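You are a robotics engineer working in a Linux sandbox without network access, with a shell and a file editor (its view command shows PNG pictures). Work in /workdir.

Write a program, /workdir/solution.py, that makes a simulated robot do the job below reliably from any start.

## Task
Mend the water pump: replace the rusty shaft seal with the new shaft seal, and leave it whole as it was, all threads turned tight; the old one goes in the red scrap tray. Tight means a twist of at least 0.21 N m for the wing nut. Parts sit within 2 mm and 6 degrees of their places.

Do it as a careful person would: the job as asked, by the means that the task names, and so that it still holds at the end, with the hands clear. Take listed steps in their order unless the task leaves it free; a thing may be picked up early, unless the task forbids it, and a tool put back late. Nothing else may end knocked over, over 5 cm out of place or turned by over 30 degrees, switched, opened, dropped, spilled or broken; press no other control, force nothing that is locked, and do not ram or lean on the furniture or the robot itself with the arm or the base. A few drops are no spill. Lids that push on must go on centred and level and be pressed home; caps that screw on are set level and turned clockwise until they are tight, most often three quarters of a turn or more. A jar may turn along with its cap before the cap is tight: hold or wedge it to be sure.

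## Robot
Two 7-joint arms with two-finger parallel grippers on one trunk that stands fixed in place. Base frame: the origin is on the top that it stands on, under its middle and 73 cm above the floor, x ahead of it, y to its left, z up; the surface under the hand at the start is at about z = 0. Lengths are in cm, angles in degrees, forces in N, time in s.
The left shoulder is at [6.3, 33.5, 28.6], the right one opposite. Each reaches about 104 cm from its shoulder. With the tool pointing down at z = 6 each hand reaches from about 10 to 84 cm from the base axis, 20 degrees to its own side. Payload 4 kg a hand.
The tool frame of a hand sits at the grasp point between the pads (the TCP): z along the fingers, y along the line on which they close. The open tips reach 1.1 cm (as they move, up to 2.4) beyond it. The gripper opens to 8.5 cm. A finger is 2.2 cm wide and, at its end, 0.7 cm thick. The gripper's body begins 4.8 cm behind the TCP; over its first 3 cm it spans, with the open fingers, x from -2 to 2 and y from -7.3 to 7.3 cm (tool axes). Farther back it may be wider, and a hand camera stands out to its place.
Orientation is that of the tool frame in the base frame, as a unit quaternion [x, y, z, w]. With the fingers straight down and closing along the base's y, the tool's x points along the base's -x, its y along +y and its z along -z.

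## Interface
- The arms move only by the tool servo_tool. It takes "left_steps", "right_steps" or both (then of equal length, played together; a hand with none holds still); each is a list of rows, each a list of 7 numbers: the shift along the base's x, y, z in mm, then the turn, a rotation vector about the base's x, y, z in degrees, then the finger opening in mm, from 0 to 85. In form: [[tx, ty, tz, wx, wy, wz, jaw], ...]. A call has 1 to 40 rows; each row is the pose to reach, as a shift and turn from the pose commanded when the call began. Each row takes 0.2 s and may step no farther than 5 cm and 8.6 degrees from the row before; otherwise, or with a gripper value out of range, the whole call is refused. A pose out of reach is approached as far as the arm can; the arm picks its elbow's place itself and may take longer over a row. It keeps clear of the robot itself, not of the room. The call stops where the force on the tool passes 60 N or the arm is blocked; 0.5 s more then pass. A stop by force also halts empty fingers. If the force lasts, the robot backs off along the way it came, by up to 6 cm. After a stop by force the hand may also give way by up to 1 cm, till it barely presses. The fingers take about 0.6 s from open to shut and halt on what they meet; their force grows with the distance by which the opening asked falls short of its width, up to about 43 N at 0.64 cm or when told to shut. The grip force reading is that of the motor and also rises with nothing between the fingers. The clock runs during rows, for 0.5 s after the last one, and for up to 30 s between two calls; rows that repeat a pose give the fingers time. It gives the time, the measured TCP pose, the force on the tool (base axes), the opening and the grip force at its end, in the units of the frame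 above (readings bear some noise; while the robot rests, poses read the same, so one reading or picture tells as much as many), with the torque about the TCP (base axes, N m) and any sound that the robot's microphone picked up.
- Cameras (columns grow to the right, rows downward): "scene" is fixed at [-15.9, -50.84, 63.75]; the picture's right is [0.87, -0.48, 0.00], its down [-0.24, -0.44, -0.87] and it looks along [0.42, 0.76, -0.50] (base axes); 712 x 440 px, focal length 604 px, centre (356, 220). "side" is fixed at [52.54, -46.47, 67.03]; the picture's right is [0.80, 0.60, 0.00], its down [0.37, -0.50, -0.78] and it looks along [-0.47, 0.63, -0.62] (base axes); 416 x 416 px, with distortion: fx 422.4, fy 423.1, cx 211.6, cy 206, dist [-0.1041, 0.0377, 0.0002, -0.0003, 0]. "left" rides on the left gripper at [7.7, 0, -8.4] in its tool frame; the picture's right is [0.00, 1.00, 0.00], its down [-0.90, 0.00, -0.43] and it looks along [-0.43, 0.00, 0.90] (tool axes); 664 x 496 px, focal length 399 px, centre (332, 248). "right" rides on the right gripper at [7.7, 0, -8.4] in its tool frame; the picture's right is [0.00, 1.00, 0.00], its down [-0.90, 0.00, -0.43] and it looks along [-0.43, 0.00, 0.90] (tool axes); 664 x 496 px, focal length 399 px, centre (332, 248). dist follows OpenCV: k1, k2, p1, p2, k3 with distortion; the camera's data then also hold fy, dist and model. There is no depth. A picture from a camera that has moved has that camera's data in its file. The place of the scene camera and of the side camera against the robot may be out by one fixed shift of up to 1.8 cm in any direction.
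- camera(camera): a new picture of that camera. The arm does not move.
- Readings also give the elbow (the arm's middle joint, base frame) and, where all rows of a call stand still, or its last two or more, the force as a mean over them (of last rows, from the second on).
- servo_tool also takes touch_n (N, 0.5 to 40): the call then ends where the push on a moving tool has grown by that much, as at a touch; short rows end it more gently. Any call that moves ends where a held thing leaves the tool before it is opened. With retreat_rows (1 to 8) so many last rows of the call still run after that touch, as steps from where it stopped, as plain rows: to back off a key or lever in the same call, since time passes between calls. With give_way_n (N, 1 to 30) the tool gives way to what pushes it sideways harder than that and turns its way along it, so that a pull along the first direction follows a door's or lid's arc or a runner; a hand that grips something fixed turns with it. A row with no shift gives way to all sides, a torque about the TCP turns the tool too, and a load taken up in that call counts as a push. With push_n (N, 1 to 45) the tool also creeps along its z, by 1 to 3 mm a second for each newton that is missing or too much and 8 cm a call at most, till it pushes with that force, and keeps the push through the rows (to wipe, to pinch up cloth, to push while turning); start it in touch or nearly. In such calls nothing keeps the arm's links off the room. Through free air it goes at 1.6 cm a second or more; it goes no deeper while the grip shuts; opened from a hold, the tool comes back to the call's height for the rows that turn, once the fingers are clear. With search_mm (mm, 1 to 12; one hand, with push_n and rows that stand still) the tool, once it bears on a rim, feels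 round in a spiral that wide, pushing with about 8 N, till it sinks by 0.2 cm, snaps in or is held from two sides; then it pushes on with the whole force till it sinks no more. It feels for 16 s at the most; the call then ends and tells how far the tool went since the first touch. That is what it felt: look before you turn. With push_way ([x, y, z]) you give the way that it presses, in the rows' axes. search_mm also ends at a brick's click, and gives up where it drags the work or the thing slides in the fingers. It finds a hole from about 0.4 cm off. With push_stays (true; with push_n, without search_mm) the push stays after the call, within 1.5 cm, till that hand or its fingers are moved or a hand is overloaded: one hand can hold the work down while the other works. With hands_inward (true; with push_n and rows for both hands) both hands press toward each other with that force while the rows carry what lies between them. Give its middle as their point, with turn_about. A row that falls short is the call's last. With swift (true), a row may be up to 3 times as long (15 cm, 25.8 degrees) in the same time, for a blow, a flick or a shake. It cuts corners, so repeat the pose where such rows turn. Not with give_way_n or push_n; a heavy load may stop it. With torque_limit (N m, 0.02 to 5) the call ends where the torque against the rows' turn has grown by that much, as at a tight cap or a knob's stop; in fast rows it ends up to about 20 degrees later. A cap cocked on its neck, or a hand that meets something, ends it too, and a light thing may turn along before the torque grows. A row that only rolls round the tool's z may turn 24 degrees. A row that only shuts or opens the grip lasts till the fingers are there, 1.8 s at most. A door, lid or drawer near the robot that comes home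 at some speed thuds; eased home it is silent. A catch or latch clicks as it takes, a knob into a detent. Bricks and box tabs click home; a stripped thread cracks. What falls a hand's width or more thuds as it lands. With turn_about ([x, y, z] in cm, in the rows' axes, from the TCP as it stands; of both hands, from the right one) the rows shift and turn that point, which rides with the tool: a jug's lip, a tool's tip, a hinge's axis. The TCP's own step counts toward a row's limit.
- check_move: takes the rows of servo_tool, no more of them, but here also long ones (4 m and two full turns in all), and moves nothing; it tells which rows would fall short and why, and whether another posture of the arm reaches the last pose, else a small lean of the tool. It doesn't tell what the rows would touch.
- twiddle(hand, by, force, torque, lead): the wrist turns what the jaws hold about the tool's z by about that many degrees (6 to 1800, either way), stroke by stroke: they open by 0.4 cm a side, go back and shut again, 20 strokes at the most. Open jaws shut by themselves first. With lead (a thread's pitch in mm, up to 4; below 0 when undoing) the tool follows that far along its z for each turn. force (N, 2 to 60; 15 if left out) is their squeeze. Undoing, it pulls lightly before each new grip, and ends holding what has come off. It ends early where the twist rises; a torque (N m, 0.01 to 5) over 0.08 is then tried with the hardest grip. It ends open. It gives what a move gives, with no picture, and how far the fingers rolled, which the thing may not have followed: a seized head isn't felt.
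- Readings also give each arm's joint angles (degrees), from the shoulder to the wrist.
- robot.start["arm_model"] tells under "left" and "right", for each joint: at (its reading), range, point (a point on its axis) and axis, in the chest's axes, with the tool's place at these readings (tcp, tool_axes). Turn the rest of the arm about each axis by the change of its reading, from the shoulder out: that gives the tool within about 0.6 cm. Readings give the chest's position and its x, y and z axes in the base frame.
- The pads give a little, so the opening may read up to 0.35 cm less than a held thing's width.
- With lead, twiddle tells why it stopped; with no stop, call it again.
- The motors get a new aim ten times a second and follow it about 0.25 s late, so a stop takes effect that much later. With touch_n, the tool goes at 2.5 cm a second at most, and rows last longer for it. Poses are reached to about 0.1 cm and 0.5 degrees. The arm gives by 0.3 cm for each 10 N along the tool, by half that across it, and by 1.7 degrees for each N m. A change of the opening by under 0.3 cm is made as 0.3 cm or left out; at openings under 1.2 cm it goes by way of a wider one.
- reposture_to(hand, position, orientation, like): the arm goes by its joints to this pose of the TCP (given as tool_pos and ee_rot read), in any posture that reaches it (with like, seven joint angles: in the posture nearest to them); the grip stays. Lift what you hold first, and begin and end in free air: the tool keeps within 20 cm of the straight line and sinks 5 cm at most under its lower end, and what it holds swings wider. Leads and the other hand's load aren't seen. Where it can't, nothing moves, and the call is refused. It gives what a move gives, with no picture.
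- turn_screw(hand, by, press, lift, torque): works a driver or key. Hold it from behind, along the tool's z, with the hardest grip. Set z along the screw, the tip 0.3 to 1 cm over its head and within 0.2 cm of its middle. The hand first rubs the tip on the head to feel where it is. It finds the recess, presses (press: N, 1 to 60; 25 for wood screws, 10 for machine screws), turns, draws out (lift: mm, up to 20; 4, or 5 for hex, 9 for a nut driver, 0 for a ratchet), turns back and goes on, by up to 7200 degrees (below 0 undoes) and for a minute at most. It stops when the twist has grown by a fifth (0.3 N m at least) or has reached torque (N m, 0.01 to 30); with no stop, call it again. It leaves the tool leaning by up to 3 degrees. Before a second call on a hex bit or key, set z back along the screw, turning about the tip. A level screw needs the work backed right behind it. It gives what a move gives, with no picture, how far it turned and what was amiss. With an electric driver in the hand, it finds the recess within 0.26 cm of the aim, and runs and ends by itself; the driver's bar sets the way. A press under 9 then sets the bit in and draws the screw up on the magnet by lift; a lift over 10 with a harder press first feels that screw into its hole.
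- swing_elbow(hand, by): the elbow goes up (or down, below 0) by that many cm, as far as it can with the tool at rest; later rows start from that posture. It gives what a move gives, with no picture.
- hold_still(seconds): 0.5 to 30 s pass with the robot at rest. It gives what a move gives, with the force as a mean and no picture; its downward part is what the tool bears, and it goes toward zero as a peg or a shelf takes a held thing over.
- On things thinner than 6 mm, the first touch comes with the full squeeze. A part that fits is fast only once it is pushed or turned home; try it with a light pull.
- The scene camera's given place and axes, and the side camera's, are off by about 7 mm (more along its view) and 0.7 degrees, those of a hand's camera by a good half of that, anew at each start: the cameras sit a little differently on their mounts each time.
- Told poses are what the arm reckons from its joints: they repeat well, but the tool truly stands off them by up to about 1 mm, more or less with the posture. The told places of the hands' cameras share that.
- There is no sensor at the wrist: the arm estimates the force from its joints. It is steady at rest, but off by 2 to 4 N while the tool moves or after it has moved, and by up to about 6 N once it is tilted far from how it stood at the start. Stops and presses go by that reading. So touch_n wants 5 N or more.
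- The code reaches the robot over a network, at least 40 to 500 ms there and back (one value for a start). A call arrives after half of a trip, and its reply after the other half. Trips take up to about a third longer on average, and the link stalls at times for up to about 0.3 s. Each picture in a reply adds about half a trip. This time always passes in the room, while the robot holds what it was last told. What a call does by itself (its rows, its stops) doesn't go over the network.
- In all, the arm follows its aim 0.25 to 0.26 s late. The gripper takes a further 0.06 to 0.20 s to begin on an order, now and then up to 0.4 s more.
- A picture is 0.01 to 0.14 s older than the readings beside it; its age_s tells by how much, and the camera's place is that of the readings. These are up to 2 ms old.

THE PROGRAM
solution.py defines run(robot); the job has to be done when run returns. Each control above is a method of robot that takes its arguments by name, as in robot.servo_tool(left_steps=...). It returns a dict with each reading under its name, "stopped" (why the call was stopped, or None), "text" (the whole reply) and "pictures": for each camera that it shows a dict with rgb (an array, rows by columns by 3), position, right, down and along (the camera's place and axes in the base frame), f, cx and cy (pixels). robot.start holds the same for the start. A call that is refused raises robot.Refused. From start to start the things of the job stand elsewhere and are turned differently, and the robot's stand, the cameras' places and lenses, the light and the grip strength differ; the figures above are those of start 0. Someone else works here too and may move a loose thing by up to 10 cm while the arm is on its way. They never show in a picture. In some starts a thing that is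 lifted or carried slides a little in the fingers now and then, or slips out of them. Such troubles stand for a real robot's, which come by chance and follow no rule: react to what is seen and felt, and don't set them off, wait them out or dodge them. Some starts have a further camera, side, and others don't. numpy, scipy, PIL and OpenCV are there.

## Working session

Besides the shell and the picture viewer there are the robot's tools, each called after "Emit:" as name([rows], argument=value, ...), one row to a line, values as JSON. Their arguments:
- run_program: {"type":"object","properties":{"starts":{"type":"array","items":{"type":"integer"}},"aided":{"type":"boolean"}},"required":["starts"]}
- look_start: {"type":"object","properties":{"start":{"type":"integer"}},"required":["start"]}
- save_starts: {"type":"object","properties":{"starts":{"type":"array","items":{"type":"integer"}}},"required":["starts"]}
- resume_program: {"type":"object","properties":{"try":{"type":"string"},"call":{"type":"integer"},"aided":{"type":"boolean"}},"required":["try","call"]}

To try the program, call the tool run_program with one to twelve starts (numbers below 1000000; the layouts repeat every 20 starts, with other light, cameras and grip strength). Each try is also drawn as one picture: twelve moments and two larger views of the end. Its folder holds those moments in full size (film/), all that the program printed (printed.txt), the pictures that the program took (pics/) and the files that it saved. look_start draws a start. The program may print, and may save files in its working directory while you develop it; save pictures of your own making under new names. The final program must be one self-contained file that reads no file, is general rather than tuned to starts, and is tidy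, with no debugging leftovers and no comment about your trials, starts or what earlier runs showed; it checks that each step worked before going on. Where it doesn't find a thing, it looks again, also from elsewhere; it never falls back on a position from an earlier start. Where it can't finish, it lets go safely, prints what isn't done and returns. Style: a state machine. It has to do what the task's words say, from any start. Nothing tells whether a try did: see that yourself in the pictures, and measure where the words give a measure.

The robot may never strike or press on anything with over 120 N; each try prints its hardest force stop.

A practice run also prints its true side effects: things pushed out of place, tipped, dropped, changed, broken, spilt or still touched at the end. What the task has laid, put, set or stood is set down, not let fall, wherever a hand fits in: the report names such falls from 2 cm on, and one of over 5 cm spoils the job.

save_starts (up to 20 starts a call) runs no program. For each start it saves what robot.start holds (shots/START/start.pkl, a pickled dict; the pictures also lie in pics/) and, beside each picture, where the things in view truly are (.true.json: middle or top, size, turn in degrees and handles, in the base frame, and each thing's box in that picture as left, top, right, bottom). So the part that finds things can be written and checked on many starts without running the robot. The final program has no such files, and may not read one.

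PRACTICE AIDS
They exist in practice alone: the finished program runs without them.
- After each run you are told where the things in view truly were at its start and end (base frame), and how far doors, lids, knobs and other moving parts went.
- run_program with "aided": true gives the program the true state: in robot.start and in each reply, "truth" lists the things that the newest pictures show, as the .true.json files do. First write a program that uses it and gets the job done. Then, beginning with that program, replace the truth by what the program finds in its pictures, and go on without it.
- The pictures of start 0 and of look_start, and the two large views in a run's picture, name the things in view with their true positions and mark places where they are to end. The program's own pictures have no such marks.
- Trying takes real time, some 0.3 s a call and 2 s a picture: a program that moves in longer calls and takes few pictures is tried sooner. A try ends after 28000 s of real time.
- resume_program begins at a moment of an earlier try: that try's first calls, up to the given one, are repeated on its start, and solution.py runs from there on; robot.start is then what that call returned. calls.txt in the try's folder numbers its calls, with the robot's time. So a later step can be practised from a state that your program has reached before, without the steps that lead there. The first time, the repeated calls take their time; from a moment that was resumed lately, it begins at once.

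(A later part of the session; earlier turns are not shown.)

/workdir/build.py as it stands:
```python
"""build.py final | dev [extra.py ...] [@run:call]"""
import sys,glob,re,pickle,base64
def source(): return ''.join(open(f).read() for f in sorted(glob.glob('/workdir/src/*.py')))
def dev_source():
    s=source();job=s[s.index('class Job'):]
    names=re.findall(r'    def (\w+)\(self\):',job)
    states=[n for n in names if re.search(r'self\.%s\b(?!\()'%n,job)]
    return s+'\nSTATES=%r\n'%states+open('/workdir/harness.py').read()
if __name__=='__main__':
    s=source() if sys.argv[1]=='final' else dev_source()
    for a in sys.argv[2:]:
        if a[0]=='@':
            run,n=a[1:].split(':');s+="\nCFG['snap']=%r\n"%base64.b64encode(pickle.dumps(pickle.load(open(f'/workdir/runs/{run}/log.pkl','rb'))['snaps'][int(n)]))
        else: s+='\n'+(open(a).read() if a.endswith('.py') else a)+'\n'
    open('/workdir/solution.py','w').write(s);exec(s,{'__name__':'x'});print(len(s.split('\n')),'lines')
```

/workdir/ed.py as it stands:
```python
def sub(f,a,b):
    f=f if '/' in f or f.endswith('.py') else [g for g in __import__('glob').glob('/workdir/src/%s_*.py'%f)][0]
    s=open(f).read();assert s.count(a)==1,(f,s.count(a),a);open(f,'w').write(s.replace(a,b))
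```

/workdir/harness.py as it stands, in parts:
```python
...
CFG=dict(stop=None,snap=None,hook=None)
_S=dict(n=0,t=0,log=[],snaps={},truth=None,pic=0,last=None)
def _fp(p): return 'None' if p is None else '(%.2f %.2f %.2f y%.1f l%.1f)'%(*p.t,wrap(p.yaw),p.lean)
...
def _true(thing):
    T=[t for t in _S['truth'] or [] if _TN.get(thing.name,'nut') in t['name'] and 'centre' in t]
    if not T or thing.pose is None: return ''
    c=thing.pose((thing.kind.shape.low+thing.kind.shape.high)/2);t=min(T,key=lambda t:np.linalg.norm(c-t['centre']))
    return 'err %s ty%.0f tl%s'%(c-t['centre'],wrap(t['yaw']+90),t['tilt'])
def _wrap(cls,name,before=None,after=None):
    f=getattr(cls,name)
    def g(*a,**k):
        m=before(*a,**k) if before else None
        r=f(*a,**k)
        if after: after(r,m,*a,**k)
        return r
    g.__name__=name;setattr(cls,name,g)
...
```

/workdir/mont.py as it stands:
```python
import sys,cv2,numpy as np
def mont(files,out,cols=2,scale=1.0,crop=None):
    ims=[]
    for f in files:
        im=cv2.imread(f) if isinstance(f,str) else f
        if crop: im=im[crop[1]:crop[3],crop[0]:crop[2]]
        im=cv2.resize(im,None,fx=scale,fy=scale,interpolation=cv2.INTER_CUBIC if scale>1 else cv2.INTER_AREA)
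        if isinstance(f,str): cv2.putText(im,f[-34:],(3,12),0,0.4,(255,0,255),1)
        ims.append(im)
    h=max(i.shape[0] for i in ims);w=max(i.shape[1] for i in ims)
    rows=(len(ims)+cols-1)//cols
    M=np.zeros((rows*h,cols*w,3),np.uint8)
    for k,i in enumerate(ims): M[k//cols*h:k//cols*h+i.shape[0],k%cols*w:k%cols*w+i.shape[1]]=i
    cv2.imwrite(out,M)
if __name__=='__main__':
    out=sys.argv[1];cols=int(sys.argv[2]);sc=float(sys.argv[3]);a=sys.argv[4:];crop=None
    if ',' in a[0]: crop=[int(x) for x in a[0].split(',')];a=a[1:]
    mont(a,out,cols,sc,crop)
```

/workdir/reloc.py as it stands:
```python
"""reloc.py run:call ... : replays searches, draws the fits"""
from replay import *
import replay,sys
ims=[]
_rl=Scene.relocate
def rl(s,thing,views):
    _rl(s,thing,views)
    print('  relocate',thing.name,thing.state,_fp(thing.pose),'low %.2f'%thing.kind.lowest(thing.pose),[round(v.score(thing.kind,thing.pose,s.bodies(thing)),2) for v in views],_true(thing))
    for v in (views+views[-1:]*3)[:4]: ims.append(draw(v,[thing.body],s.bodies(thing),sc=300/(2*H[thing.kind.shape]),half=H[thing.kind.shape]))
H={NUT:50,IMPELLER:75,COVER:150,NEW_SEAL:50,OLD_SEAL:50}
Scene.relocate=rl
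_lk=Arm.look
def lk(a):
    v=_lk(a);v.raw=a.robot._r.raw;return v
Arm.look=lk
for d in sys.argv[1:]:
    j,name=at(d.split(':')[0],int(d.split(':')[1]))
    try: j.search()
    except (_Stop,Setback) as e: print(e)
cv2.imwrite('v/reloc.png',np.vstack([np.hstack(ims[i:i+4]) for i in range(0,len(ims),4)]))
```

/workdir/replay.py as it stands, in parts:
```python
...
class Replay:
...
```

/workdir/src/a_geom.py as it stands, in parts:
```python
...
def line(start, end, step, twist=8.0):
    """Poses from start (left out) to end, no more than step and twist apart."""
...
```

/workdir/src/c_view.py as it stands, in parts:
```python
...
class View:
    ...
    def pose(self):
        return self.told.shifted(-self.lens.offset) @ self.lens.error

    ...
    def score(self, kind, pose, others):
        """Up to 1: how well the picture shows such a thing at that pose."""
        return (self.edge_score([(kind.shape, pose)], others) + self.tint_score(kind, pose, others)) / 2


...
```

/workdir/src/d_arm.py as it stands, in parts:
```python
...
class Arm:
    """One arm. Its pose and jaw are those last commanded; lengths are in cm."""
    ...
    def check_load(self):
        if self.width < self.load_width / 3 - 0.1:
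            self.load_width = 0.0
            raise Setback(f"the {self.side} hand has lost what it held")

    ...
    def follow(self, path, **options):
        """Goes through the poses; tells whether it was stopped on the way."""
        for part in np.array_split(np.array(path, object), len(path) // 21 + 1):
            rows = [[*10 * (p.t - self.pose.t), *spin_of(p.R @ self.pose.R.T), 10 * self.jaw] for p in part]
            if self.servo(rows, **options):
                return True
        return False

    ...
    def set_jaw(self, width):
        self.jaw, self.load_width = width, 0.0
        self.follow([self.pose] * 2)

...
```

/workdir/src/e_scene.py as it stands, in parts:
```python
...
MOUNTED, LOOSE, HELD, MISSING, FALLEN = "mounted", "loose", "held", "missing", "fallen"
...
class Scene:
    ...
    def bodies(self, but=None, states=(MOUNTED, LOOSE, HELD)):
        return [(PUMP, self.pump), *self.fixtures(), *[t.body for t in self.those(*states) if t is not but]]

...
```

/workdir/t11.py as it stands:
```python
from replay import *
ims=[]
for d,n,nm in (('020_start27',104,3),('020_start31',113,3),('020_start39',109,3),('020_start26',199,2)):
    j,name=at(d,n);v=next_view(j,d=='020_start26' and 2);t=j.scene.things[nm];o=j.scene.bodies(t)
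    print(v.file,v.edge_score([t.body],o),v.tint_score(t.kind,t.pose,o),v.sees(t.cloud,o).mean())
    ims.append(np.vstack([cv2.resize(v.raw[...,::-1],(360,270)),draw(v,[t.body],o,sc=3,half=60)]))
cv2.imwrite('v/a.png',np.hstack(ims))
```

View /workdir/v/a.png

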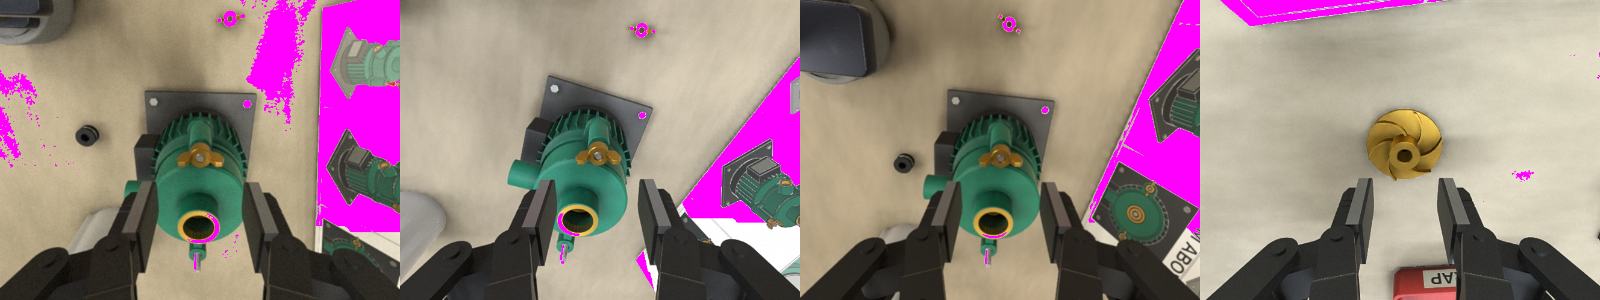

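```bash
cd /workdir && python3 - <<'E'
from ed import sub
sub('c','''(light > 0.25) & (yellow > -0.35) & (abs(red + 0.05) < 0.18),''','''(light > 0.2) & (self.rgb[..., 0] > 0.9 * self.rgb[..., 0].max()),''')
E
python3 t11.py; cat > x_drop.py <<'E'
# practice drops: opens the gripper on the way; skips the threading to save time
def hook(j):
    g=np.random.default_rng(int(abs(j.arms[0].pose.t[0])*1000+abs(j.arms[1].pose.t[1])*100)+SEED);drops=Counter()
    glide=Arm.glide
    def gl(a,*tools,**k):
        import sys
        f=sys._getframe(2)
        if f.f_code.co_name=='carry' and len(tools)>1 and j.sure_hold and j.thing.state==HELD:
            key=(j.thing.name,j.scene.old_seal.state==MOUNTED)
            drops[key]+=1
            if drops[key]<=NDROP and g.random()<PDROP.get(j.thing.name.split()[-1],0):
                n=g.integers(1,len(tools)+1);glide(a,*tools[:n]);w=a.load_width;a.load_width=0
                print('DROP',j.thing.name,_fp(a.pose))
                a.jaw=a.width+g.uniform(.3,1.5)
                a.follow(line(a.pose,tools[min(n,len(tools)-1)],3.2)+[tools[min(n,len(tools)-1)]]*2,checked=False);a.set_jaw(0);a.load_width=w;a.check_load();tools=tools[n:] or tools[-1:]
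        return glide(a,*tools,**k)
    Arm.glide=gl
    def start_thread():
        j.thing.threaded=j.thing.tight=True;return j.choose
    if SKIP: j.start_thread=start_thread
_wrap(Scene,'relocate',None,lambda r,m,s,t,vs:print('   pic%d relocate'%(_S['pic']-1),t.name,t.state,*([_fp(t.pose),'s%.2f'%np.mean([v.score(t.kind,t.pose,s.bodies(t)) for v in vs]),_true(t)] if t.state==LOOSE else [])))
CFG['hook']=hook;SEED=0;NDROP=1;SKIP=True;PDROP=dict(nut=.6,cover=.4,impeller=.5,seal=.9)
E
python3 build.py dev x_drop.py
```

```text
/workdir/runs/020_start27/pics/139_left.png 0.48808933751064515 0.6333333333333333 1.0
/workdir/runs/020_start31/pics/150_left.png 0.48577543929824396 0.6706586826347305 1.0
/workdir/runs/020_start39/pics/146_left.png 0.48089547229537477 0.5120481927710844 1.0
/workdir/runs/020_start26/pics/251_left.png 0.30514187703231804 0.7816091954022989 0.5632183908045977
1836 lines
```

Emit:
run_program(starts=[46,41,43,44,45,48,49,53,56,57], aided=true)

```text
start 46: the program ran to its end; ended at 0 s after 0 calls; force stops 0; side effects: none; picture: runs/022_start46/film.png
truly, at the start (base frame, cm): new shaft seal middle [14.9, -25.6, 0.8], turned 119.0 degrees; pump cover middle [17.8, -17.0, 13.4], turned -90.0 degrees; wing nut middle [19.0, -11.4, 15.0], turned -90.0 degrees; wing nut middle [19.0, -22.6, 15.0], turned -90.0 degrees; red scrap tray top [16.7, 3.0, 0.4], turned 17.0 degrees; leaflet middle [42.1, -19.8, 13.3], turned -72.0 degrees
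truly, at the end (base frame, cm): new shaft seal middle [14.9, -25.6, 0.8], turned 119.0 degrees; pump cover middle [17.8, -17.0, 13.4], turned -90.0 degrees; wing nut middle [19.0, -11.4, 15.0], turned -90.0 degrees; wing nut middle [19.0, -22.6, 15.0], turned -90.0 degrees; red scrap tray top [16.7, 3.0, 0.4], turned 17.0 degrees; leaflet middle [42.1, -19.8, 13.3], turned -72.0 degrees
te = state()
  File "solution.py", line 1775, in g
    m=before(*a,**k) if before else None
      ~~~~~~^^^^^^^^
  File "solution.py", line 1784, in before
    _S['snaps'].setdefault(_S['n'],(name,_S['pic'],_dump(job)))
                                                   ~~~~~^^^^^
  File "solution.py", line 1761, in _dump
    f=_io.BytesIO();_P(f).dump(job);return _zl.compress(f.getvalue())
                    ~~~~~~~~~~^^^^^
AttributeError: Can't get local object 'hook.<locals>.start_thread'

start 41: the program ran to its end; ended at 0 s after 0 calls; force stops 0; side effects: none; picture: runs/022_start41/film.png
truly, at the start (base frame, cm): new shaft seal middle [31.9, 9.5, 0.8], turned 110.0 degrees; brass impeller middle [24.0, -7.0, 13.2], turned -90.0 degrees; pump cover middle [22.8, -7.0, 13.4], turned -90.0 degrees; wing nut middle [24.0, -1.4, 15.0], turned -90.0 degrees; wing nut middle [24.0, -12.6, 15.0], turned -90.0 degrees; red scrap tray top [14.5, 11.7, 0.4], turned -68.0 degrees; leaflet middle [51.2, -13.9, 13.3], turned -84.0 degrees
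truly, at the end (base frame, cm): new shaft seal middle [31.9, 9.5, 0.8], turned 110.0 degrees; brass impeller middle [24.0, -7.0, 13.2], turned -90.0 degrees; pump cover middle [22.8, -7.0, 13.4], turned -90.0 degrees; wing nut middle [24.0, -1.4, 15.0], turned -90.0 degrees; wing nut middle [24.0, -12.6, 15.0], turned -90.0 degrees; red scrap tray top [14.5, 11.7, 0.4], turned -68.0 degrees; leaflet middle [51.2, -13.9, 13.3], turned -84.0 degrees
te = state()
  File "solution.py", line 1775, in g
    m=before(*a,**k) if before else None
      ~~~~~~^^^^^^^^
  File "solution.py", line 1784, in before
    _S['snaps'].setdefault(_S['n'],(name,_S['pic'],_dump(job)))
                                                   ~~~~~^^^^^
  File "solution.py", line 1761, in _dump
    f=_io.BytesIO();_P(f).dump(job);return _zl.compress(f.getvalue())
                    ~~~~~~~~~~^^^^^
AttributeError: Can't get local object 'hook.<locals>.start_thread'

start 43: the program ran to its end; ended at 0 s after 0 calls; force stops 0; side effects: none; picture: runs/022_start43/film.png
truly, at the start (base frame, cm): new shaft seal middle [23.5, -17.7, 0.8], turned 120.0 degrees; brass impeller middle [29.0, -2.0, 13.2], turned -90.0 degrees; pump cover middle [27.8, -2.0, 13.4], turned -90.0 degrees; wing nut middle [29.0, 3.6, 15.0], turned -90.0 degrees; wing nut middle [29.0, -7.6, 15.0], turned -90.0 degrees; red scrap tray top [23.9, 20.5, 0.4], turned -81.0 degrees; leaflet middle [56.3, -1.5, 13.3], turned -78.0 degrees; red scrap tray middle [23.9, 20.5, 1.5], turned -81.0 degrees
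truly, at the end (base frame, cm): new shaft seal middle [23.5, -17.7, 0.8], turned 120.0 degrees; brass impeller middle [29.0, -2.0, 13.2], turned -90.0 degrees; pump cover middle [27.8, -2.0, 13.4], turned -90.0 degrees; wing nut middle [29.0, 3.6, 15.0], turned -90.0 degrees; wing nut middle [29.0, -7.6, 15.0], turned -90.0 degrees; red scrap tray top [23.9, 20.5, 0.4], turned -81.0 degrees; leaflet middle [56.3, -1.5, 13.3], turned -78.0 degrees; red scrap tray middle [23.9, 20.5, 1.5], turned -81.0 degrees
te = state()
  File "solution.py", line 1775, in g
    m=before(*a,**k) if before else None
      ~~~~~~^^^^^^^^
  File "solution.py", line 1784, in before
    _S['snaps'].setdefault(_S['n'],(name,_S['pic'],_dump(job)))
                                                   ~~~~~^^^^^
  File "solution.py", line 1761, in _dump
    f=_io.BytesIO();_P(f).dump(job);return _zl.compress(f.getvalue())
                    ~~~~~~~~~~^^^^^
AttributeError: Can't get local object 'hook.<locals>.start_thread'

start 44: the program ran to its end; ended at 0 s after 0 calls; force stops 0; side effects: none; picture: runs/022_start44/film.png
truly, at the start (base frame, cm): new shaft seal middle [30.5, 4.0, 0.8], turned 51.0 degrees; brass impeller middle [24.0, -7.0, 13.2], turned -90.0 degrees; pump cover middle [22.8, -7.0, 13.4], turned -90.0 degrees; wing nut middle [24.0, -1.4, 15.0], turned -90.0 degrees; wing nut middle [24.0, -12.6, 15.0], turned -90.0 degrees; red scrap tray top [15.0, 10.2, 0.4], turned -150.0 degrees; leaflet middle [49.4, -10.0, 13.3], turned -83.0 degrees
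truly, at the end (base frame, cm): new shaft seal middle [30.5, 4.0, 0.8], turned 51.0 degrees; brass impeller middle [24.0, -7.0, 13.2], turned -90.0 degrees; pump cover middle [22.8, -7.0, 13.4], turned -90.0 degrees; wing nut middle [24.0, -1.4, 15.0], turned -90.0 degrees; wing nut middle [24.0, -12.6, 15.0], turned -90.0 degrees; red scrap tray top [15.0, 10.2, 0.4], turned -150.0 degrees; leaflet middle [49.4, -10.0, 13.3], turned -83.0 degrees
te = state()
  File "solution.py", line 1775, in g
    m=before(*a,**k) if before else None
      ~~~~~~^^^^^^^^
  File "solution.py", line 1784, in before
    _S['snaps'].setdefault(_S['n'],(name,_S['pic'],_dump(job)))
                                                   ~~~~~^^^^^
  File "solution.py", line 1761, in _dump
    f=_io.BytesIO();_P(f).dump(job);return _zl.compress(f.getvalue())
                    ~~~~~~~~~~^^^^^
AttributeError: Can't get local object 'hook.<locals>.start_thread'

start 45: the program ran to its end; ended at 0 s after 0 calls; force stops 0; side effects: none; picture: runs/022_start45/film.png
truly, at the start (base frame, cm): new shaft seal middle [29.1, -1.1, 0.8], turned 105.0 degrees; brass impeller middle [24.0, -12.0, 13.2], turned -90.0 degrees; pump cover middle [22.8, -12.0, 13.4], turned -90.0 degrees; wing nut middle [24.0, -6.4, 15.0], turned -90.0 degrees; wing nut middle [24.0, -17.6, 15.0], turned -90.0 degrees; red scrap tray top [18.0, 16.9, 0.4], turned -92.0 degrees; leaflet middle [49.3, -1.2, 13.3], turned -81.0 degrees; red scrap tray middle [18.0, 16.9, 1.5], turned -92.0 degrees
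truly, at the end (base frame, cm): new shaft seal middle [29.1, -1.1, 0.8], turned 105.0 degrees; brass impeller middle [24.0, -12.0, 13.2], turned -90.0 degrees; pump cover middle [22.8, -12.0, 13.4], turned -90.0 degrees; wing nut middle [24.0, -6.4, 15.0], turned -90.0 degrees; wing nut middle [24.0, -17.6, 15.0], turned -90.0 degrees; red scrap tray top [18.0, 16.9, 0.4], turned -92.0 degrees; leaflet middle [49.3, -1.2, 13.3], turned -81.0 degrees; red scrap tray middle [18.0, 16.9, 1.5], turned -92.0 degrees
te = state()
  File "solution.py", line 1775, in g
    m=before(*a,**k) if before else None
      ~~~~~~^^^^^^^^
  File "solution.py", line 1784, in before
    _S['snaps'].setdefault(_S['n'],(name,_S['pic'],_dump(job)))
                                                   ~~~~~^^^^^
  File "solution.py", line 1761, in _dump
    f=_io.BytesIO();_P(f).dump(job);return _zl.compress(f.getvalue())
                    ~~~~~~~~~~^^^^^
AttributeError: Can't get local object 'hook.<locals>.start_thread'

start 48: the program ran to its end; ended at 0 s after 0 calls; force stops 0; side effects: none; picture: runs/022_start48/film.png
truly, at the start (base frame, cm): new shaft seal middle [27.0, 6.3, 0.8], turned -72.0 degrees; brass impeller middle [24.0, -7.0, 13.2], turned -90.0 degrees; pump cover middle [22.8, -7.0, 13.4], turned -90.0 degrees; wing nut middle [24.0, -1.4, 15.0], turned -90.0 degrees; wing nut middle [24.0, -12.6, 15.0], turned -90.0 degrees; red scrap tray top [12.5, 16.3, 0.4], turned 63.0 degrees; leaflet middle [44.9, 5.1, 13.3], turned -84.0 degrees; red scrap tray middle [12.5, 16.3, 1.5], turned 63.0 degrees
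truly, at the end (base frame, cm): new shaft seal middle [27.0, 6.3, 0.8], turned -72.0 degrees; brass impeller middle [24.0, -7.0, 13.2], turned -90.0 degrees; pump cover middle [22.8, -7.0, 13.4], turned -90.0 degrees; wing nut middle [24.0, -1.4, 15.0], turned -90.0 degrees; wing nut middle [24.0, -12.6, 15.0], turned -90.0 degrees; red scrap tray top [12.5, 16.3, 0.4], turned 63.0 degrees; leaflet middle [44.9, 5.1, 13.3], turned -84.0 degrees; red scrap tray middle [12.5, 16.3, 1.5], turned 63.0 degrees
te = state()
  File "solution.py", line 1775, in g
    m=before(*a,**k) if before else None
      ~~~~~~^^^^^^^^
  File "solution.py", line 1784, in before
    _S['snaps'].setdefault(_S['n'],(name,_S['pic'],_dump(job)))
                                                   ~~~~~^^^^^
  File "solution.py", line 1761, in _dump
    f=_io.BytesIO();_P(f).dump(job);return _zl.compress(f.getvalue())
                    ~~~~~~~~~~^^^^^
AttributeError: Can't get local object 'hook.<locals>.start_thread'

start 49: the program ran to its end; ended at 0 s after 0 calls; force stops 0; side effects: none; picture: runs/022_start49/film.png
truly, at the start (base frame, cm): new shaft seal middle [16.0, 10.6, 0.8], turned -54.0 degrees; brass impeller middle [29.0, -12.0, 13.2], turned -90.0 degrees; pump cover middle [27.8, -12.0, 13.4], turned -90.0 degrees; wing nut middle [29.0, -6.4, 15.0], turned -90.0 degrees; wing nut middle [29.0, -17.6, 15.0], turned -90.0 degrees; red scrap tray top [33.5, 8.7, 0.4], turned -54.0 degrees; leaflet middle [53.6, -13.0, 13.3], turned -89.0 degrees; red scrap tray middle [33.5, 8.7, 1.5], turned -54.0 degrees
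truly, at the end (base frame, cm): new shaft seal middle [16.0, 10.6, 0.8], turned -54.0 degrees; brass impeller middle [29.0, -12.0, 13.2], turned -90.0 degrees; pump cover middle [27.8, -12.0, 13.4], turned -90.0 degrees; wing nut middle [29.0, -6.4, 15.0], turned -90.0 degrees; wing nut middle [29.0, -17.6, 15.0], turned -90.0 degrees; red scrap tray top [33.5, 8.7, 0.4], turned -54.0 degrees; leaflet middle [53.6, -13.0, 13.3], turned -89.0 degrees; red scrap tray middle [33.5, 8.7, 1.5], turned -54.0 degrees
te = state()
  File "solution.py", line 1775, in g
    m=before(*a,**k) if before else None
      ~~~~~~^^^^^^^^
  File "solution.py", line 1784, in before
    _S['snaps'].setdefault(_S['n'],(name,_S['pic'],_dump(job)))
                                                   ~~~~~^^^^^
  File "solution.py", line 1761, in _dump
    f=_io.BytesIO();_P(f).dump(job);return _zl.compress(f.getvalue())
                    ~~~~~~~~~~^^^^^
AttributeError: Can't get local object 'hook.<locals>.start_thread'

start 53: the program ran to its end; ended at 0 s after 0 calls; force stops 0; side effects: none; picture: runs/022_start53/film.png
truly, at the start (base frame, cm): new shaft seal middle [25.2, -25.6, 0.8], turned 52.0 degrees; pump cover middle [22.8, -12.0, 13.4], turned -90.0 degrees; wing nut middle [24.0, -6.4, 15.0], turned -90.0 degrees; wing nut middle [24.0, -17.6, 15.0], turned -90.0 degrees; red scrap tray top [20.8, 6.7, 0.4], turned 83.0 degrees; leaflet middle [50.7, -20.5, 13.3], turned -76.0 degrees
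truly, at the end (base frame, cm): new shaft seal middle [25.2, -25.6, 0.8], turned 52.0 degrees; pump cover middle [22.8, -12.0, 13.4], turned -90.0 degrees; wing nut middle [24.0, -6.4, 15.0], turned -90.0 degrees; wing nut middle [24.0, -17.6, 15.0], turned -90.0 degrees; red scrap tray top [20.8, 6.7, 0.4], turned 83.0 degrees; leaflet middle [50.7, -20.5, 13.3], turned -76.0 degrees
te = state()
  File "solution.py", line 1775, in g
    m=before(*a,**k) if before else None
      ~~~~~~^^^^^^^^
  File "solution.py", line 1784, in before
    _S['snaps'].setdefault(_S['n'],(name,_S['pic'],_dump(job)))
                                                   ~~~~~^^^^^
  File "solution.py", line 1761, in _dump
    f=_io.BytesIO();_P(f).dump(job);return _zl.compress(f.getvalue())
                    ~~~~~~~~~~^^^^^
AttributeError: Can't get local object 'hook.<locals>.start_thread'

start 56: the program ran to its end; ended at 0 s after 0 calls; force stops 0; side effects: none; picture: runs/022_start56/film.png
truly, at the start (base frame, cm): new shaft seal middle [37.9, -6.4, 0.8], turned -130.0 degrees; brass impeller middle [29.0, -12.0, 13.2], turned -90.0 degrees; pump cover middle [27.8, -12.0, 13.4], turned -90.0 degrees; wing nut middle [29.0, -6.4, 15.0], turned -90.0 degrees; wing nut middle [29.0, -17.6, 15.0], turned -90.0 degrees; red scrap tray top [30.3, 10.4, 0.4], turned -68.0 degrees; red scrap tray middle [30.3, 10.4, 1.5], turned -68.0 degrees; leaflet middle [56.9, -18.5, 13.3], turned -96.0 degrees
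truly, at the end (base frame, cm): new shaft seal middle [37.9, -6.4, 0.8], turned -130.0 degrees; brass impeller middle [29.0, -12.0, 13.2], turned -90.0 degrees; pump cover middle [27.8, -12.0, 13.4], turned -90.0 degrees; wing nut middle [29.0, -6.4, 15.0], turned -90.0 degrees; wing nut middle [29.0, -17.6, 15.0], turned -90.0 degrees; red scrap tray top [30.3, 10.4, 0.4], turned -68.0 degrees; red scrap tray middle [30.3, 10.4, 1.5], turned -68.0 degrees; leaflet middle [56.9, -18.5, 13.3], turned -96.0 degrees
te = state()
  File "solution.py", line 1775, in g
    m=before(*a,**k) if before else None
      ~~~~~~^^^^^^^^
  File "solution.py", line 1784, in before
    _S['snaps'].setdefault(_S['n'],(name,_S['pic'],_dump(job)))
                                                   ~~~~~^^^^^
  File "solution.py", line 1761, in _dump
    f=_io.BytesIO();_P(f).dump(job);return _zl.compress(f.getvalue())
                    ~~~~~~~~~~^^^^^
AttributeError: Can't get local object 'hook.<locals>.start_thread'

start 57: the program ran to its end; ended at 0 s after 0 calls; force stops 0; side effects: none; picture: runs/022_start57/film.png
truly, at the start (base frame, cm): new shaft seal middle [14.3, -14.8, 0.8], turned -79.0 degrees; brass impeller middle [29.0, -12.0, 13.2], turned -90.0 degrees; pump cover middle [27.8, -12.0, 13.4], turned -90.0 degrees; wing nut middle [29.0, -6.4, 15.0], turned -90.0 degrees; wing nut middle [29.0, -17.6, 15.0], turned -90.0 degrees; red scrap tray top [24.7, 9.4, 0.4], turned 128.0 degrees; leaflet middle [57.4, 0.8, 13.3], turned -90.0 degrees; red scrap tray middle [24.7, 9.4, 1.5], turned 128.0 degrees
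truly, at the end (base frame, cm): new shaft seal middle [14.3, -14.8, 0.8], turned -79.0 degrees; brass impeller middle [29.0, -12.0, 13.2], turned -90.0 degrees; pump cover middle [27.8, -12.0, 13.4], turned -90.0 degrees; wing nut middle [29.0, -6.4, 15.0], turned -90.0 degrees; wing nut middle [29.0, -17.6, 15.0], turned -90.0 degrees; red scrap tray top [24.7, 9.4, 0.4], turned 128.0 degrees; leaflet middle [57.4, 0.8, 13.3], turned -90.0 degrees; red scrap tray middle [24.7, 9.4, 1.5], turned 128.0 degrees
te = state()
  File "solution.py", line 1775, in g
    m=before(*a,**k) if before else None
      ~~~~~~^^^^^^^^
  File "solution.py", line 1784, in before
    _S['snaps'].setdefault(_S['n'],(name,_S['pic'],_dump(job)))
                                                   ~~~~~^^^^^
  File "solution.py", line 1761, in _dump
    f=_io.BytesIO();_P(f).dump(job);return _zl.compress(f.getvalue())
                    ~~~~~~~~~~^^^^^
AttributeError: Can't get local object 'hook.<locals>.start_thread'
```

```bash
cd /workdir && python3 - <<'E'
from ed import sub
sub('x_drop.py','def start_thread():','def start_thread(j):')
sub('x_drop.py','j.start_thread=start_thread','Job.start_thread=start_thread')
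E
python3 build.py dev x_drop.py; cat > smoke.py <<'E'
# runs the built solution.py on a recorded log
import replay,sys
G={};exec(open('/workdir/solution.py').read(),G)
if 'CFG' in G: G['CFG']['offline']=True
try: G['run'](replay.Replay(sys.argv[1] if len(sys.argv)>1 else '020_start777777'))
except replay._Stop: pass
E
python3 smoke.py | tail -5 | cut -c1-200
```

```text
1836 lines
[take] #59 t188 cpu18 left first wing nut bench (28.94 -17.61 22.40 y102.6 l180.0) w4.48
[carry] #64 t196 cpu18 left first wing nut bench (28.95 -17.63 21.12 y102.9 l180.0) w3.15
carry: the left arm fell short
[recover] #65 t200 cpu18 left first wing nut bench (13.99 -5.91 14.65 y19.9 l179.7) w3.15
replay ends at 65 servo_tool
```

Emit:
run_program(starts=[46,41,43,44,45,48,49,53,56,57], aided=true)

```text
start 46: the program ran to its end; ended at 669 s after 240 calls; force stops 0; side effects: pu seal old was dropped, not set down; picture: runs/023_start46/film.png
truly, at the start (base frame, cm): new shaft seal middle [14.9, -25.6, 0.8], turned 119.0 degrees; pump cover middle [17.8, -17.0, 13.4], turned -90.0 degrees; wing nut middle [19.0, -11.4, 15.0], turned -90.0 degrees; wing nut middle [19.0, -22.6, 15.0], turned -90.0 degrees; red scrap tray top [16.7, 3.0, 0.4], turned 17.0 degrees; leaflet middle [42.1, -19.8, 13.3], turned -72.0 degrees
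truly, at the end (base frame, cm): new shaft seal middle [14.3, -23.7, 2.0], turned 94.0 degrees; pump cover middle [29.5, -22.5, 3.2], turned -129.0 degrees; wing nut middle [33.0, 13.9, 1.0], turned 50.0 degrees; wing nut middle [3.9, -13.0, 1.0], turned 70.0 degrees; rusty shaft seal middle [20.7, 6.3, 1.7], turned 1.0 degrees; red scrap tray top [16.7, 3.2, 0.4], turned 18.0 degrees; leaflet middle [45.5, -18.9, 13.3], turned -77.0 degrees; red scrap tray middle [16.7, 3.2, 1.5], turned 18.0 degrees
165.0) w8.48
[plan] #237 t655 cpu82 left new seal bench (22.84 -24.00 17.88 y-180.0 l165.0) w8.48
Giving up: no hand can get at the new seal.
[let_go] #237 t655 cpu84 left new seal open (22.84 -24.00 17.88 y-180.0 l165.0) w8.48
[report] #240 t669 cpu84 left new seal open (22.84 -24.00 26.00 y-180.0 l165.0) w8.48
Not done: the new seal is not on the pump; the impeller is not on the pump; the cover is not on the pump; the first wing nut is not on the pump; the second wing nut is not on the pump.

start 41: the program ran to its end; ended at 875 s after 362 calls; force stops 0; side effects: none; picture: runs/023_start41/film.png
truly, at the start (base frame, cm): new shaft seal middle [31.9, 9.5, 0.8], turned 110.0 degrees; brass impeller middle [24.0, -7.0, 13.2], turned -90.0 degrees; pump cover middle [22.8, -7.0, 13.4], turned -90.0 degrees; wing nut middle [24.0, -1.4, 15.0], turned -90.0 degrees; wing nut middle [24.0, -12.6, 15.0], turned -90.0 degrees; red scrap tray top [14.5, 11.7, 0.4], turned -68.0 degrees; leaflet middle [51.2, -13.9, 13.3], turned -84.0 degrees
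truly, at the end (base frame, cm): new shaft seal middle [31.9, 9.5, 0.8], turned 110.0 degrees; pump cover middle [22.8, -7.0, 13.4], turned -90.0 degrees; wing nut middle [32.4, -25.9, 1.0], turned -46.0 degrees; wing nut middle [26.8, -17.8, 1.0], turned 142.0 degrees; red scrap tray top [14.5, 11.7, 0.4], turned -68.0 degrees; leaflet middle [51.2, -13.9, 13.3], turned -84.0 degrees
 w8.52
[plan] #359 t857 cpu171 left second wing nut bench (31.65 -29.07 17.86 y105.0 l180.0) w8.52
Giving up: no hand can get at the second wing nut.
[let_go] #359 t857 cpu172 left second wing nut open (31.65 -29.07 17.86 y105.0 l180.0) w8.52
[report] #362 t875 cpu172 left second wing nut open (31.65 -29.07 26.00 y105.0 l180.0) w8.52
Not done: the new seal is not on the pump; the first wing nut is not on the pump; the second wing nut is not on the pump; the rusty seal is not in the scrap tray.

start 43: the program ran to its end; ended at 1068 s after 423 calls; force stops 0; side effects: none; picture: runs/023_start43/film.png
truly, at the start (base frame, cm): new shaft seal middle [23.5, -17.7, 0.8], turned 120.0 degrees; brass impeller middle [29.0, -2.0, 13.2], turned -90.0 degrees; pump cover middle [27.8, -2.0, 13.4], turned -90.0 degrees; wing nut middle [29.0, 3.6, 15.0], turned -90.0 degrees; wing nut middle [29.0, -7.6, 15.0], turned -90.0 degrees; red scrap tray top [23.9, 20.5, 0.4], turned -81.0 degrees; leaflet middle [56.3, -1.5, 13.3], turned -78.0 degrees; red scrap tray middle [23.9, 20.5, 1.5], turned -81.0 degrees
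truly, at the end (base frame, cm): new shaft seal middle [29.0, -2.0, 11.5], turned -134.0 degrees; brass impeller middle [29.0, -2.0, 13.2], turned -148.0 degrees; pump cover middle [27.8, -2.0, 13.4], turned -90.0 degrees; wing nut middle [29.0, -7.6, 15.7], turned -64.0 degrees; wing nut middle [29.0, 3.6, 15.7], turned -61.0 degrees; rusty shaft seal middle [24.6, 18.5, 1.2], turned -64.0 degrees; red scrap tray top [23.9, 20.9, 0.4], turned -79.0 degrees; red scrap tray middle [23.9, 20.9, 1.5], turned -79.0 degrees; leaflet middle [56.3, -1.5, 13.3], turned -78.0 degrees
 0.4, 1.8]
   pic72 inspect second wing nut (28.99 3.65 14.64 y28.1 l0.0) s0.69 err [-0.01  0.05 -0.11] ty29 tl0
[choose] #421 t1059 cpu155 left second wing nut pump (28.58 3.39 22.50 y29.3 l165.0) w4.52
[choose] #421 t1059 cpu155 left second wing nut pump (28.58 3.39 22.50 y29.3 l165.0) w4.52
[withdraw] #421 t1059 cpu155 left second wing nut pump (28.58 3.39 22.50 y29.3 l165.0) w4.52
[report] #423 t1068 cpu155 left second wing nut pump (28.58 3.39 32.00 y29.3 l165.0) w4.52
The pump is mended.

start 44: the program ran to its end; ended at 786 s after 277 calls; force stops 0; side effects: none; picture: runs/023_start44/film.png
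truly, at the start (base frame, cm): new shaft seal middle [30.5, 4.0, 0.8], turned 51.0 degrees; brass impeller middle [24.0, -7.0, 13.2], turned -90.0 degrees; pump cover middle [22.8, -7.0, 13.4], turned -90.0 degrees; wing nut middle [24.0, -1.4, 15.0], turned -90.0 degrees; wing nut middle [24.0, -12.6, 15.0], turned -90.0 degrees; red scrap tray top [15.0, 10.2, 0.4], turned -150.0 degrees; leaflet middle [49.4, -10.0, 13.3], turned -83.0 degrees
truly, at the end (base frame, cm): new shaft seal middle [27.7, 3.0, 0.8], turned 95.0 degrees; brass impeller middle [8.0, -12.0, 1.0], turned -107.0 degrees; pump cover middle [29.7, 7.7, 3.0], turned -103.0 degrees; wing nut middle [31.0, -22.0, 1.0], turned 11.0 degrees; wing nut middle [24.4, -16.0, 1.0], turned 90.0 degrees; rusty shaft seal middle [15.0, 10.1, 1.2], turned 170.0 degrees; red scrap tray top [15.0, 10.2, 0.4], turned -150.0 degrees; red scrap tray middle [15.0, 10.2, 1.5], turned -150.0 degrees; leaflet middle [51.0, -10.0, 13.3], turned -88.0 degrees
.5 l175.0) w3.89
[plan] #273 t751 cpu156 left new seal pump (15.13 10.02 8.19 y147.5 l175.0) w3.89
Giving up: no hand can get at the new seal.
[let_go] #273 t751 cpu177 left new seal bench (15.13 10.02 8.19 y147.5 l175.0) w3.89
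[report] #277 t786 cpu177 left new seal bench (15.13 10.02 26.00 y147.5 l175.0) w6.41
Not done: the new seal is not on the pump; the impeller is not on the pump; the cover is not on the pump; the first wing nut is not on the pump; the second wing nut is not on the pump.

start 45: the program ran to its end; ended at 899 s after 369 calls; force stops 0; side effects: pu seal old was dropped, not set down; picture: runs/023_start45/film.png
truly, at the start (base frame, cm): new shaft seal middle [29.1, -1.1, 0.8], turned 105.0 degrees; brass impeller middle [24.0, -12.0, 13.2], turned -90.0 degrees; pump cover middle [22.8, -12.0, 13.4], turned -90.0 degrees; wing nut middle [24.0, -6.4, 15.0], turned -90.0 degrees; wing nut middle [24.0, -17.6, 15.0], turned -90.0 degrees; red scrap tray top [18.0, 16.9, 0.4], turned -92.0 degrees; leaflet middle [49.3, -1.2, 13.3], turned -81.0 degrees; red scrap tray middle [18.0, 16.9, 1.5], turned -92.0 degrees
truly, at the end (base frame, cm): new shaft seal middle [24.0, -12.0, 11.5], turned 86.0 degrees; pump cover middle [22.8, -12.0, 13.4], turned -90.0 degrees; wing nut middle [9.0, -12.0, 1.0], turned -129.0 degrees; wing nut middle [10.4, -14.3, 0.7], turned -24.0 degrees; rusty shaft seal middle [17.9, 14.4, 1.2], turned 178.0 degrees; red scrap tray top [18.0, 16.9, 0.4], turned -92.0 degrees; red scrap tray middle [18.0, 16.9, 1.5], turned -92.0 degrees

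[choose] #366 t880 cpu168 left first wing nut open (6.54 -15.64 18.55 y15.0 l180.0) w8.47
[plan] #366 t880 cpu168 left first wing nut bench (6.54 -15.64 18.55 y15.0 l180.0) w8.47
Giving up: no hand can get at the first wing nut.
[let_go] #366 t880 cpu169 left first wing nut open (6.54 -15.64 18.55 y15.0 l180.0) w8.47
[report] #369 t899 cpu169 left first wing nut open (6.54 -15.64 26.00 y15.0 l180.0) w8.47
Not done: the first wing nut is not on the pump; the second wing nut is not on the pump.

start 48: the program ran to its end; ended at 801 s after 284 calls; force stops 0; side effects: pu cover on the floor; picture: runs/023_start48/film.png
truly, at the start (base frame, cm): new shaft seal middle [27.0, 6.3, 0.8], turned -72.0 degrees; brass impeller middle [24.0, -7.0, 13.2], turned -90.0 degrees; pump cover middle [22.8, -7.0, 13.4], turned -90.0 degrees; wing nut middle [24.0, -1.4, 15.0], turned -90.0 degrees; wing nut middle [24.0, -12.6, 15.0], turned -90.0 degrees; red scrap tray top [12.5, 16.3, 0.4], turned 63.0 degrees; leaflet middle [44.9, 5.1, 13.3], turned -84.0 degrees; red scrap tray middle [12.5, 16.3, 1.5], turned 63.0 degrees
truly, at the end (base frame, cm): new shaft seal middle [27.0, 6.3, 0.8], turned -72.0 degrees; brass impeller middle [24.0, -7.0, 13.2], turned -87.0 degrees; pump cover middle [-23.2, -30.0, -69.0], turned 142.0 degrees; wing nut middle [33.0, -24.0, 1.0], turned -170.0 degrees; wing nut middle [24.0, -22.1, 1.0], turned 10.0 degrees; red scrap tray top [12.5, 16.3, 0.4], turned 63.0 degrees; red scrap tray middle [12.5, 16.3, 1.5], turned 63.0 degrees
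 0.16] [-0.02 -0.16 -0.35] leaflet (36.12 4.42 0.00 y4.0 l0.0)
   pic53 relocate cover fallen
Giving up: could not find the cover anywhere.
[let_go] #281 t791 cpu92 left cover bench (28.08 45.08 17.86 y-135.0 l180.0) w8.53
[report] #284 t800 cpu92 left cover bench (28.08 45.08 26.00 y-135.0 l180.0) w8.53
Not done: the new seal is not on the pump; the cover is not on the pump; the first wing nut is not on the pump; the second wing nut is not on the pump; the rusty seal is not in the scrap tray.

start 49: the program ran to its end; ended at 433 s after 151 calls; force stops 0; side effects: none; picture: runs/023_start49/film.png
truly, at the start (base frame, cm): new shaft seal middle [16.0, 10.6, 0.8], turned -54.0 degrees; brass impeller middle [29.0, -12.0, 13.2], turned -90.0 degrees; pump cover middle [27.8, -12.0, 13.4], turned -90.0 degrees; wing nut middle [29.0, -6.4, 15.0], turned -90.0 degrees; wing nut middle [29.0, -17.6, 15.0], turned -90.0 degrees; red scrap tray top [33.5, 8.7, 0.4], turned -54.0 degrees; leaflet middle [53.6, -13.0, 13.3], turned -89.0 degrees; red scrap tray middle [33.5, 8.7, 1.5], turned -54.0 degrees
truly, at the end (base frame, cm): new shaft seal middle [16.0, 10.6, 0.8], turned -54.0 degrees; pump cover middle [27.8, -12.0, 13.4], turned -90.0 degrees; wing nut middle [20.7, -8.9, 0.7], turned -44.0 degrees; wing nut middle [10.7, -13.1, 1.0], turned 153.0 degrees; red scrap tray top [33.5, 8.7, 0.4], turned -54.0 degrees; red scrap tray middle [33.5, 8.7, 1.5], turned -54.0 degrees; leaflet middle [53.6, -13.0, 13.3], turned -89.0 degrees
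180.0) w8.51
[plan] #148 t416 cpu50 left second wing nut bench (16.69 -10.43 17.86 y90.0 l180.0) w8.51
Giving up: no hand can get at the second wing nut.
[let_go] #148 t416 cpu51 left second wing nut open (16.69 -10.43 17.86 y90.0 l180.0) w8.51
[report] #151 t433 cpu51 left second wing nut open (16.69 -10.43 26.00 y90.0 l180.0) w8.51
Not done: the new seal is not on the pump; the first wing nut is not on the pump; the second wing nut is not on the pump; the rusty seal is not in the scrap tray.

start 53: the program ran to its end; ended at 790 s after 263 calls; force stops 0; side effects: none; picture: runs/023_start53/film.png
truly, at the start (base frame, cm): new shaft seal middle [25.2, -25.6, 0.8], turned 52.0 degrees; pump cover middle [22.8, -12.0, 13.4], turned -90.0 degrees; wing nut middle [24.0, -6.4, 15.0], turned -90.0 degrees; wing nut middle [24.0, -17.6, 15.0], turned -90.0 degrees; red scrap tray top [20.8, 6.7, 0.4], turned 83.0 degrees; leaflet middle [50.7, -20.5, 13.3], turned -76.0 degrees
truly, at the end (base frame, cm): new shaft seal middle [25.2, -25.6, 0.8], turned 52.0 degrees; pump cover middle [22.8, -12.0, 13.4], turned -90.0 degrees; wing nut middle [17.5, 7.1, 1.1], turned -160.0 degrees; wing nut middle [34.0, 5.0, 1.0], turned -170.0 degrees; red scrap tray top [20.7, 7.1, 0.4], turned 84.0 degrees; red scrap tray middle [20.7, 7.1, 1.5], turned 84.0 degrees
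 nut fallen
   pic35 relocate second wing nut fallen
   pic38 relocate second wing nut fallen
Giving up: could not find the second wing nut anywhere.
[let_go] #260 t779 cpu131 left second wing nut bench (33.28 39.78 16.16 y165.0 l165.0) w8.53
[report] #263 t790 cpu131 left second wing nut bench (33.28 39.78 26.00 y165.0 l165.0) w8.53
Not done: the new seal is not on the pump; the first wing nut is not on the pump; the second wing nut is not on the pump; the rusty seal is not in the scrap tray.

start 56: the program ran to its end; ended at 1011 s after 288 calls; force stops 0; side effects: none; picture: runs/023_start56/film.png
truly, at the start (base frame, cm): new shaft seal middle [37.9, -6.4, 0.8], turned -130.0 degrees; brass impeller middle [29.0, -12.0, 13.2], turned -90.0 degrees; pump cover middle [27.8, -12.0, 13.4], turned -90.0 degrees; wing nut middle [29.0, -6.4, 15.0], turned -90.0 degrees; wing nut middle [29.0, -17.6, 15.0], turned -90.0 degrees; red scrap tray top [30.3, 10.4, 0.4], turned -68.0 degrees; red scrap tray middle [30.3, 10.4, 1.5], turned -68.0 degrees; leaflet middle [56.9, -18.5, 13.3], turned -96.0 degrees
truly, at the end (base frame, cm): new shaft seal middle [37.9, -6.4, 0.8], turned -130.0 degrees; brass impeller middle [29.0, -12.0, 13.2], turned -90.0 degrees; pump cover middle [27.8, -12.0, 13.4], turned -90.0 degrees; wing nut middle [-7.5, -9.8, 1.0], turned -4.0 degrees; wing nut middle [14.0, -12.0, 1.0], turned -70.0 degrees; red scrap tray top [30.3, 10.4, 0.4], turned -68.0 degrees
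165.0) w2.76
[plan] #286 t1003 cpu252 left second wing nut bench (27.00 16.50 47.00 y0.0 l165.0) w2.76
Giving up: could not stand the second wing nut up.
[let_go] #286 t1003 cpu254 left second wing nut open (27.00 16.50 47.00 y0.0 l165.0) w2.76
[report] #288 t1011 cpu254 left second wing nut open (27.00 16.50 47.00 y0.0 l165.0) w5.25
Not done: the new seal is not on the pump; the first wing nut is not on the pump; the second wing nut is not on the pump; the rusty seal is not in the scrap tray.

start 57: the program ran to its end; ended at 939 s after 434 calls; force stops 0; side effects: none; picture: runs/023_start57/film.png
truly, at the start (base frame, cm): new shaft seal middle [14.3, -14.8, 0.8], turned -79.0 degrees; brass impeller middle [29.0, -12.0, 13.2], turned -90.0 degrees; pump cover middle [27.8, -12.0, 13.4], turned -90.0 degrees; wing nut middle [29.0, -6.4, 15.0], turned -90.0 degrees; wing nut middle [29.0, -17.6, 15.0], turned -90.0 degrees; red scrap tray top [24.7, 9.4, 0.4], turned 128.0 degrees; leaflet middle [57.4, 0.8, 13.3], turned -90.0 degrees; red scrap tray middle [24.7, 9.4, 1.5], turned 128.0 degrees
truly, at the end (base frame, cm): new shaft seal middle [29.0, -12.0, 11.5], turned -127.0 degrees; brass impeller middle [29.0, -12.0, 13.2], turned -29.0 degrees; pump cover middle [27.8, -12.0, 13.4], turned -90.0 degrees; wing nut middle [29.0, -6.4, 15.7], turned -65.0 degrees; wing nut middle [29.0, -17.6, 15.7], turned 109.0 degrees; rusty shaft seal middle [24.7, 9.3, 1.2], turned -82.0 degrees; red scrap tray top [24.7, 9.4, 0.4], turned 128.0 degrees; red scrap tray middle [24.7, 9.4, 1.5], turned 128.0 degrees; leaflet middle [57.4, 0.8, 13.3], turned -90.0 degrees
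   pic73 inspect second wing nut (28.96 -6.33 14.66 y-155.5 l0.0) s0.76 err [-0.04  0.07 -0.09] ty25 tl0
[choose] #432 t931 cpu139 left second wing nut pump (29.01 -6.32 22.30 y-155.9 l180.0) w4.52
[choose] #432 t931 cpu139 left second wing nut pump (29.01 -6.32 22.30 y-155.9 l180.0) w4.52
[withdraw] #432 t931 cpu139 left second wing nut pump (29.01 -6.32 22.30 y-155.9 l180.0) w4.52
[report] #434 t939 cpu140 left second wing nut pump (29.01 -6.32 32.00 y-155.9 l180.0) w4.52
The pump is mended.
```

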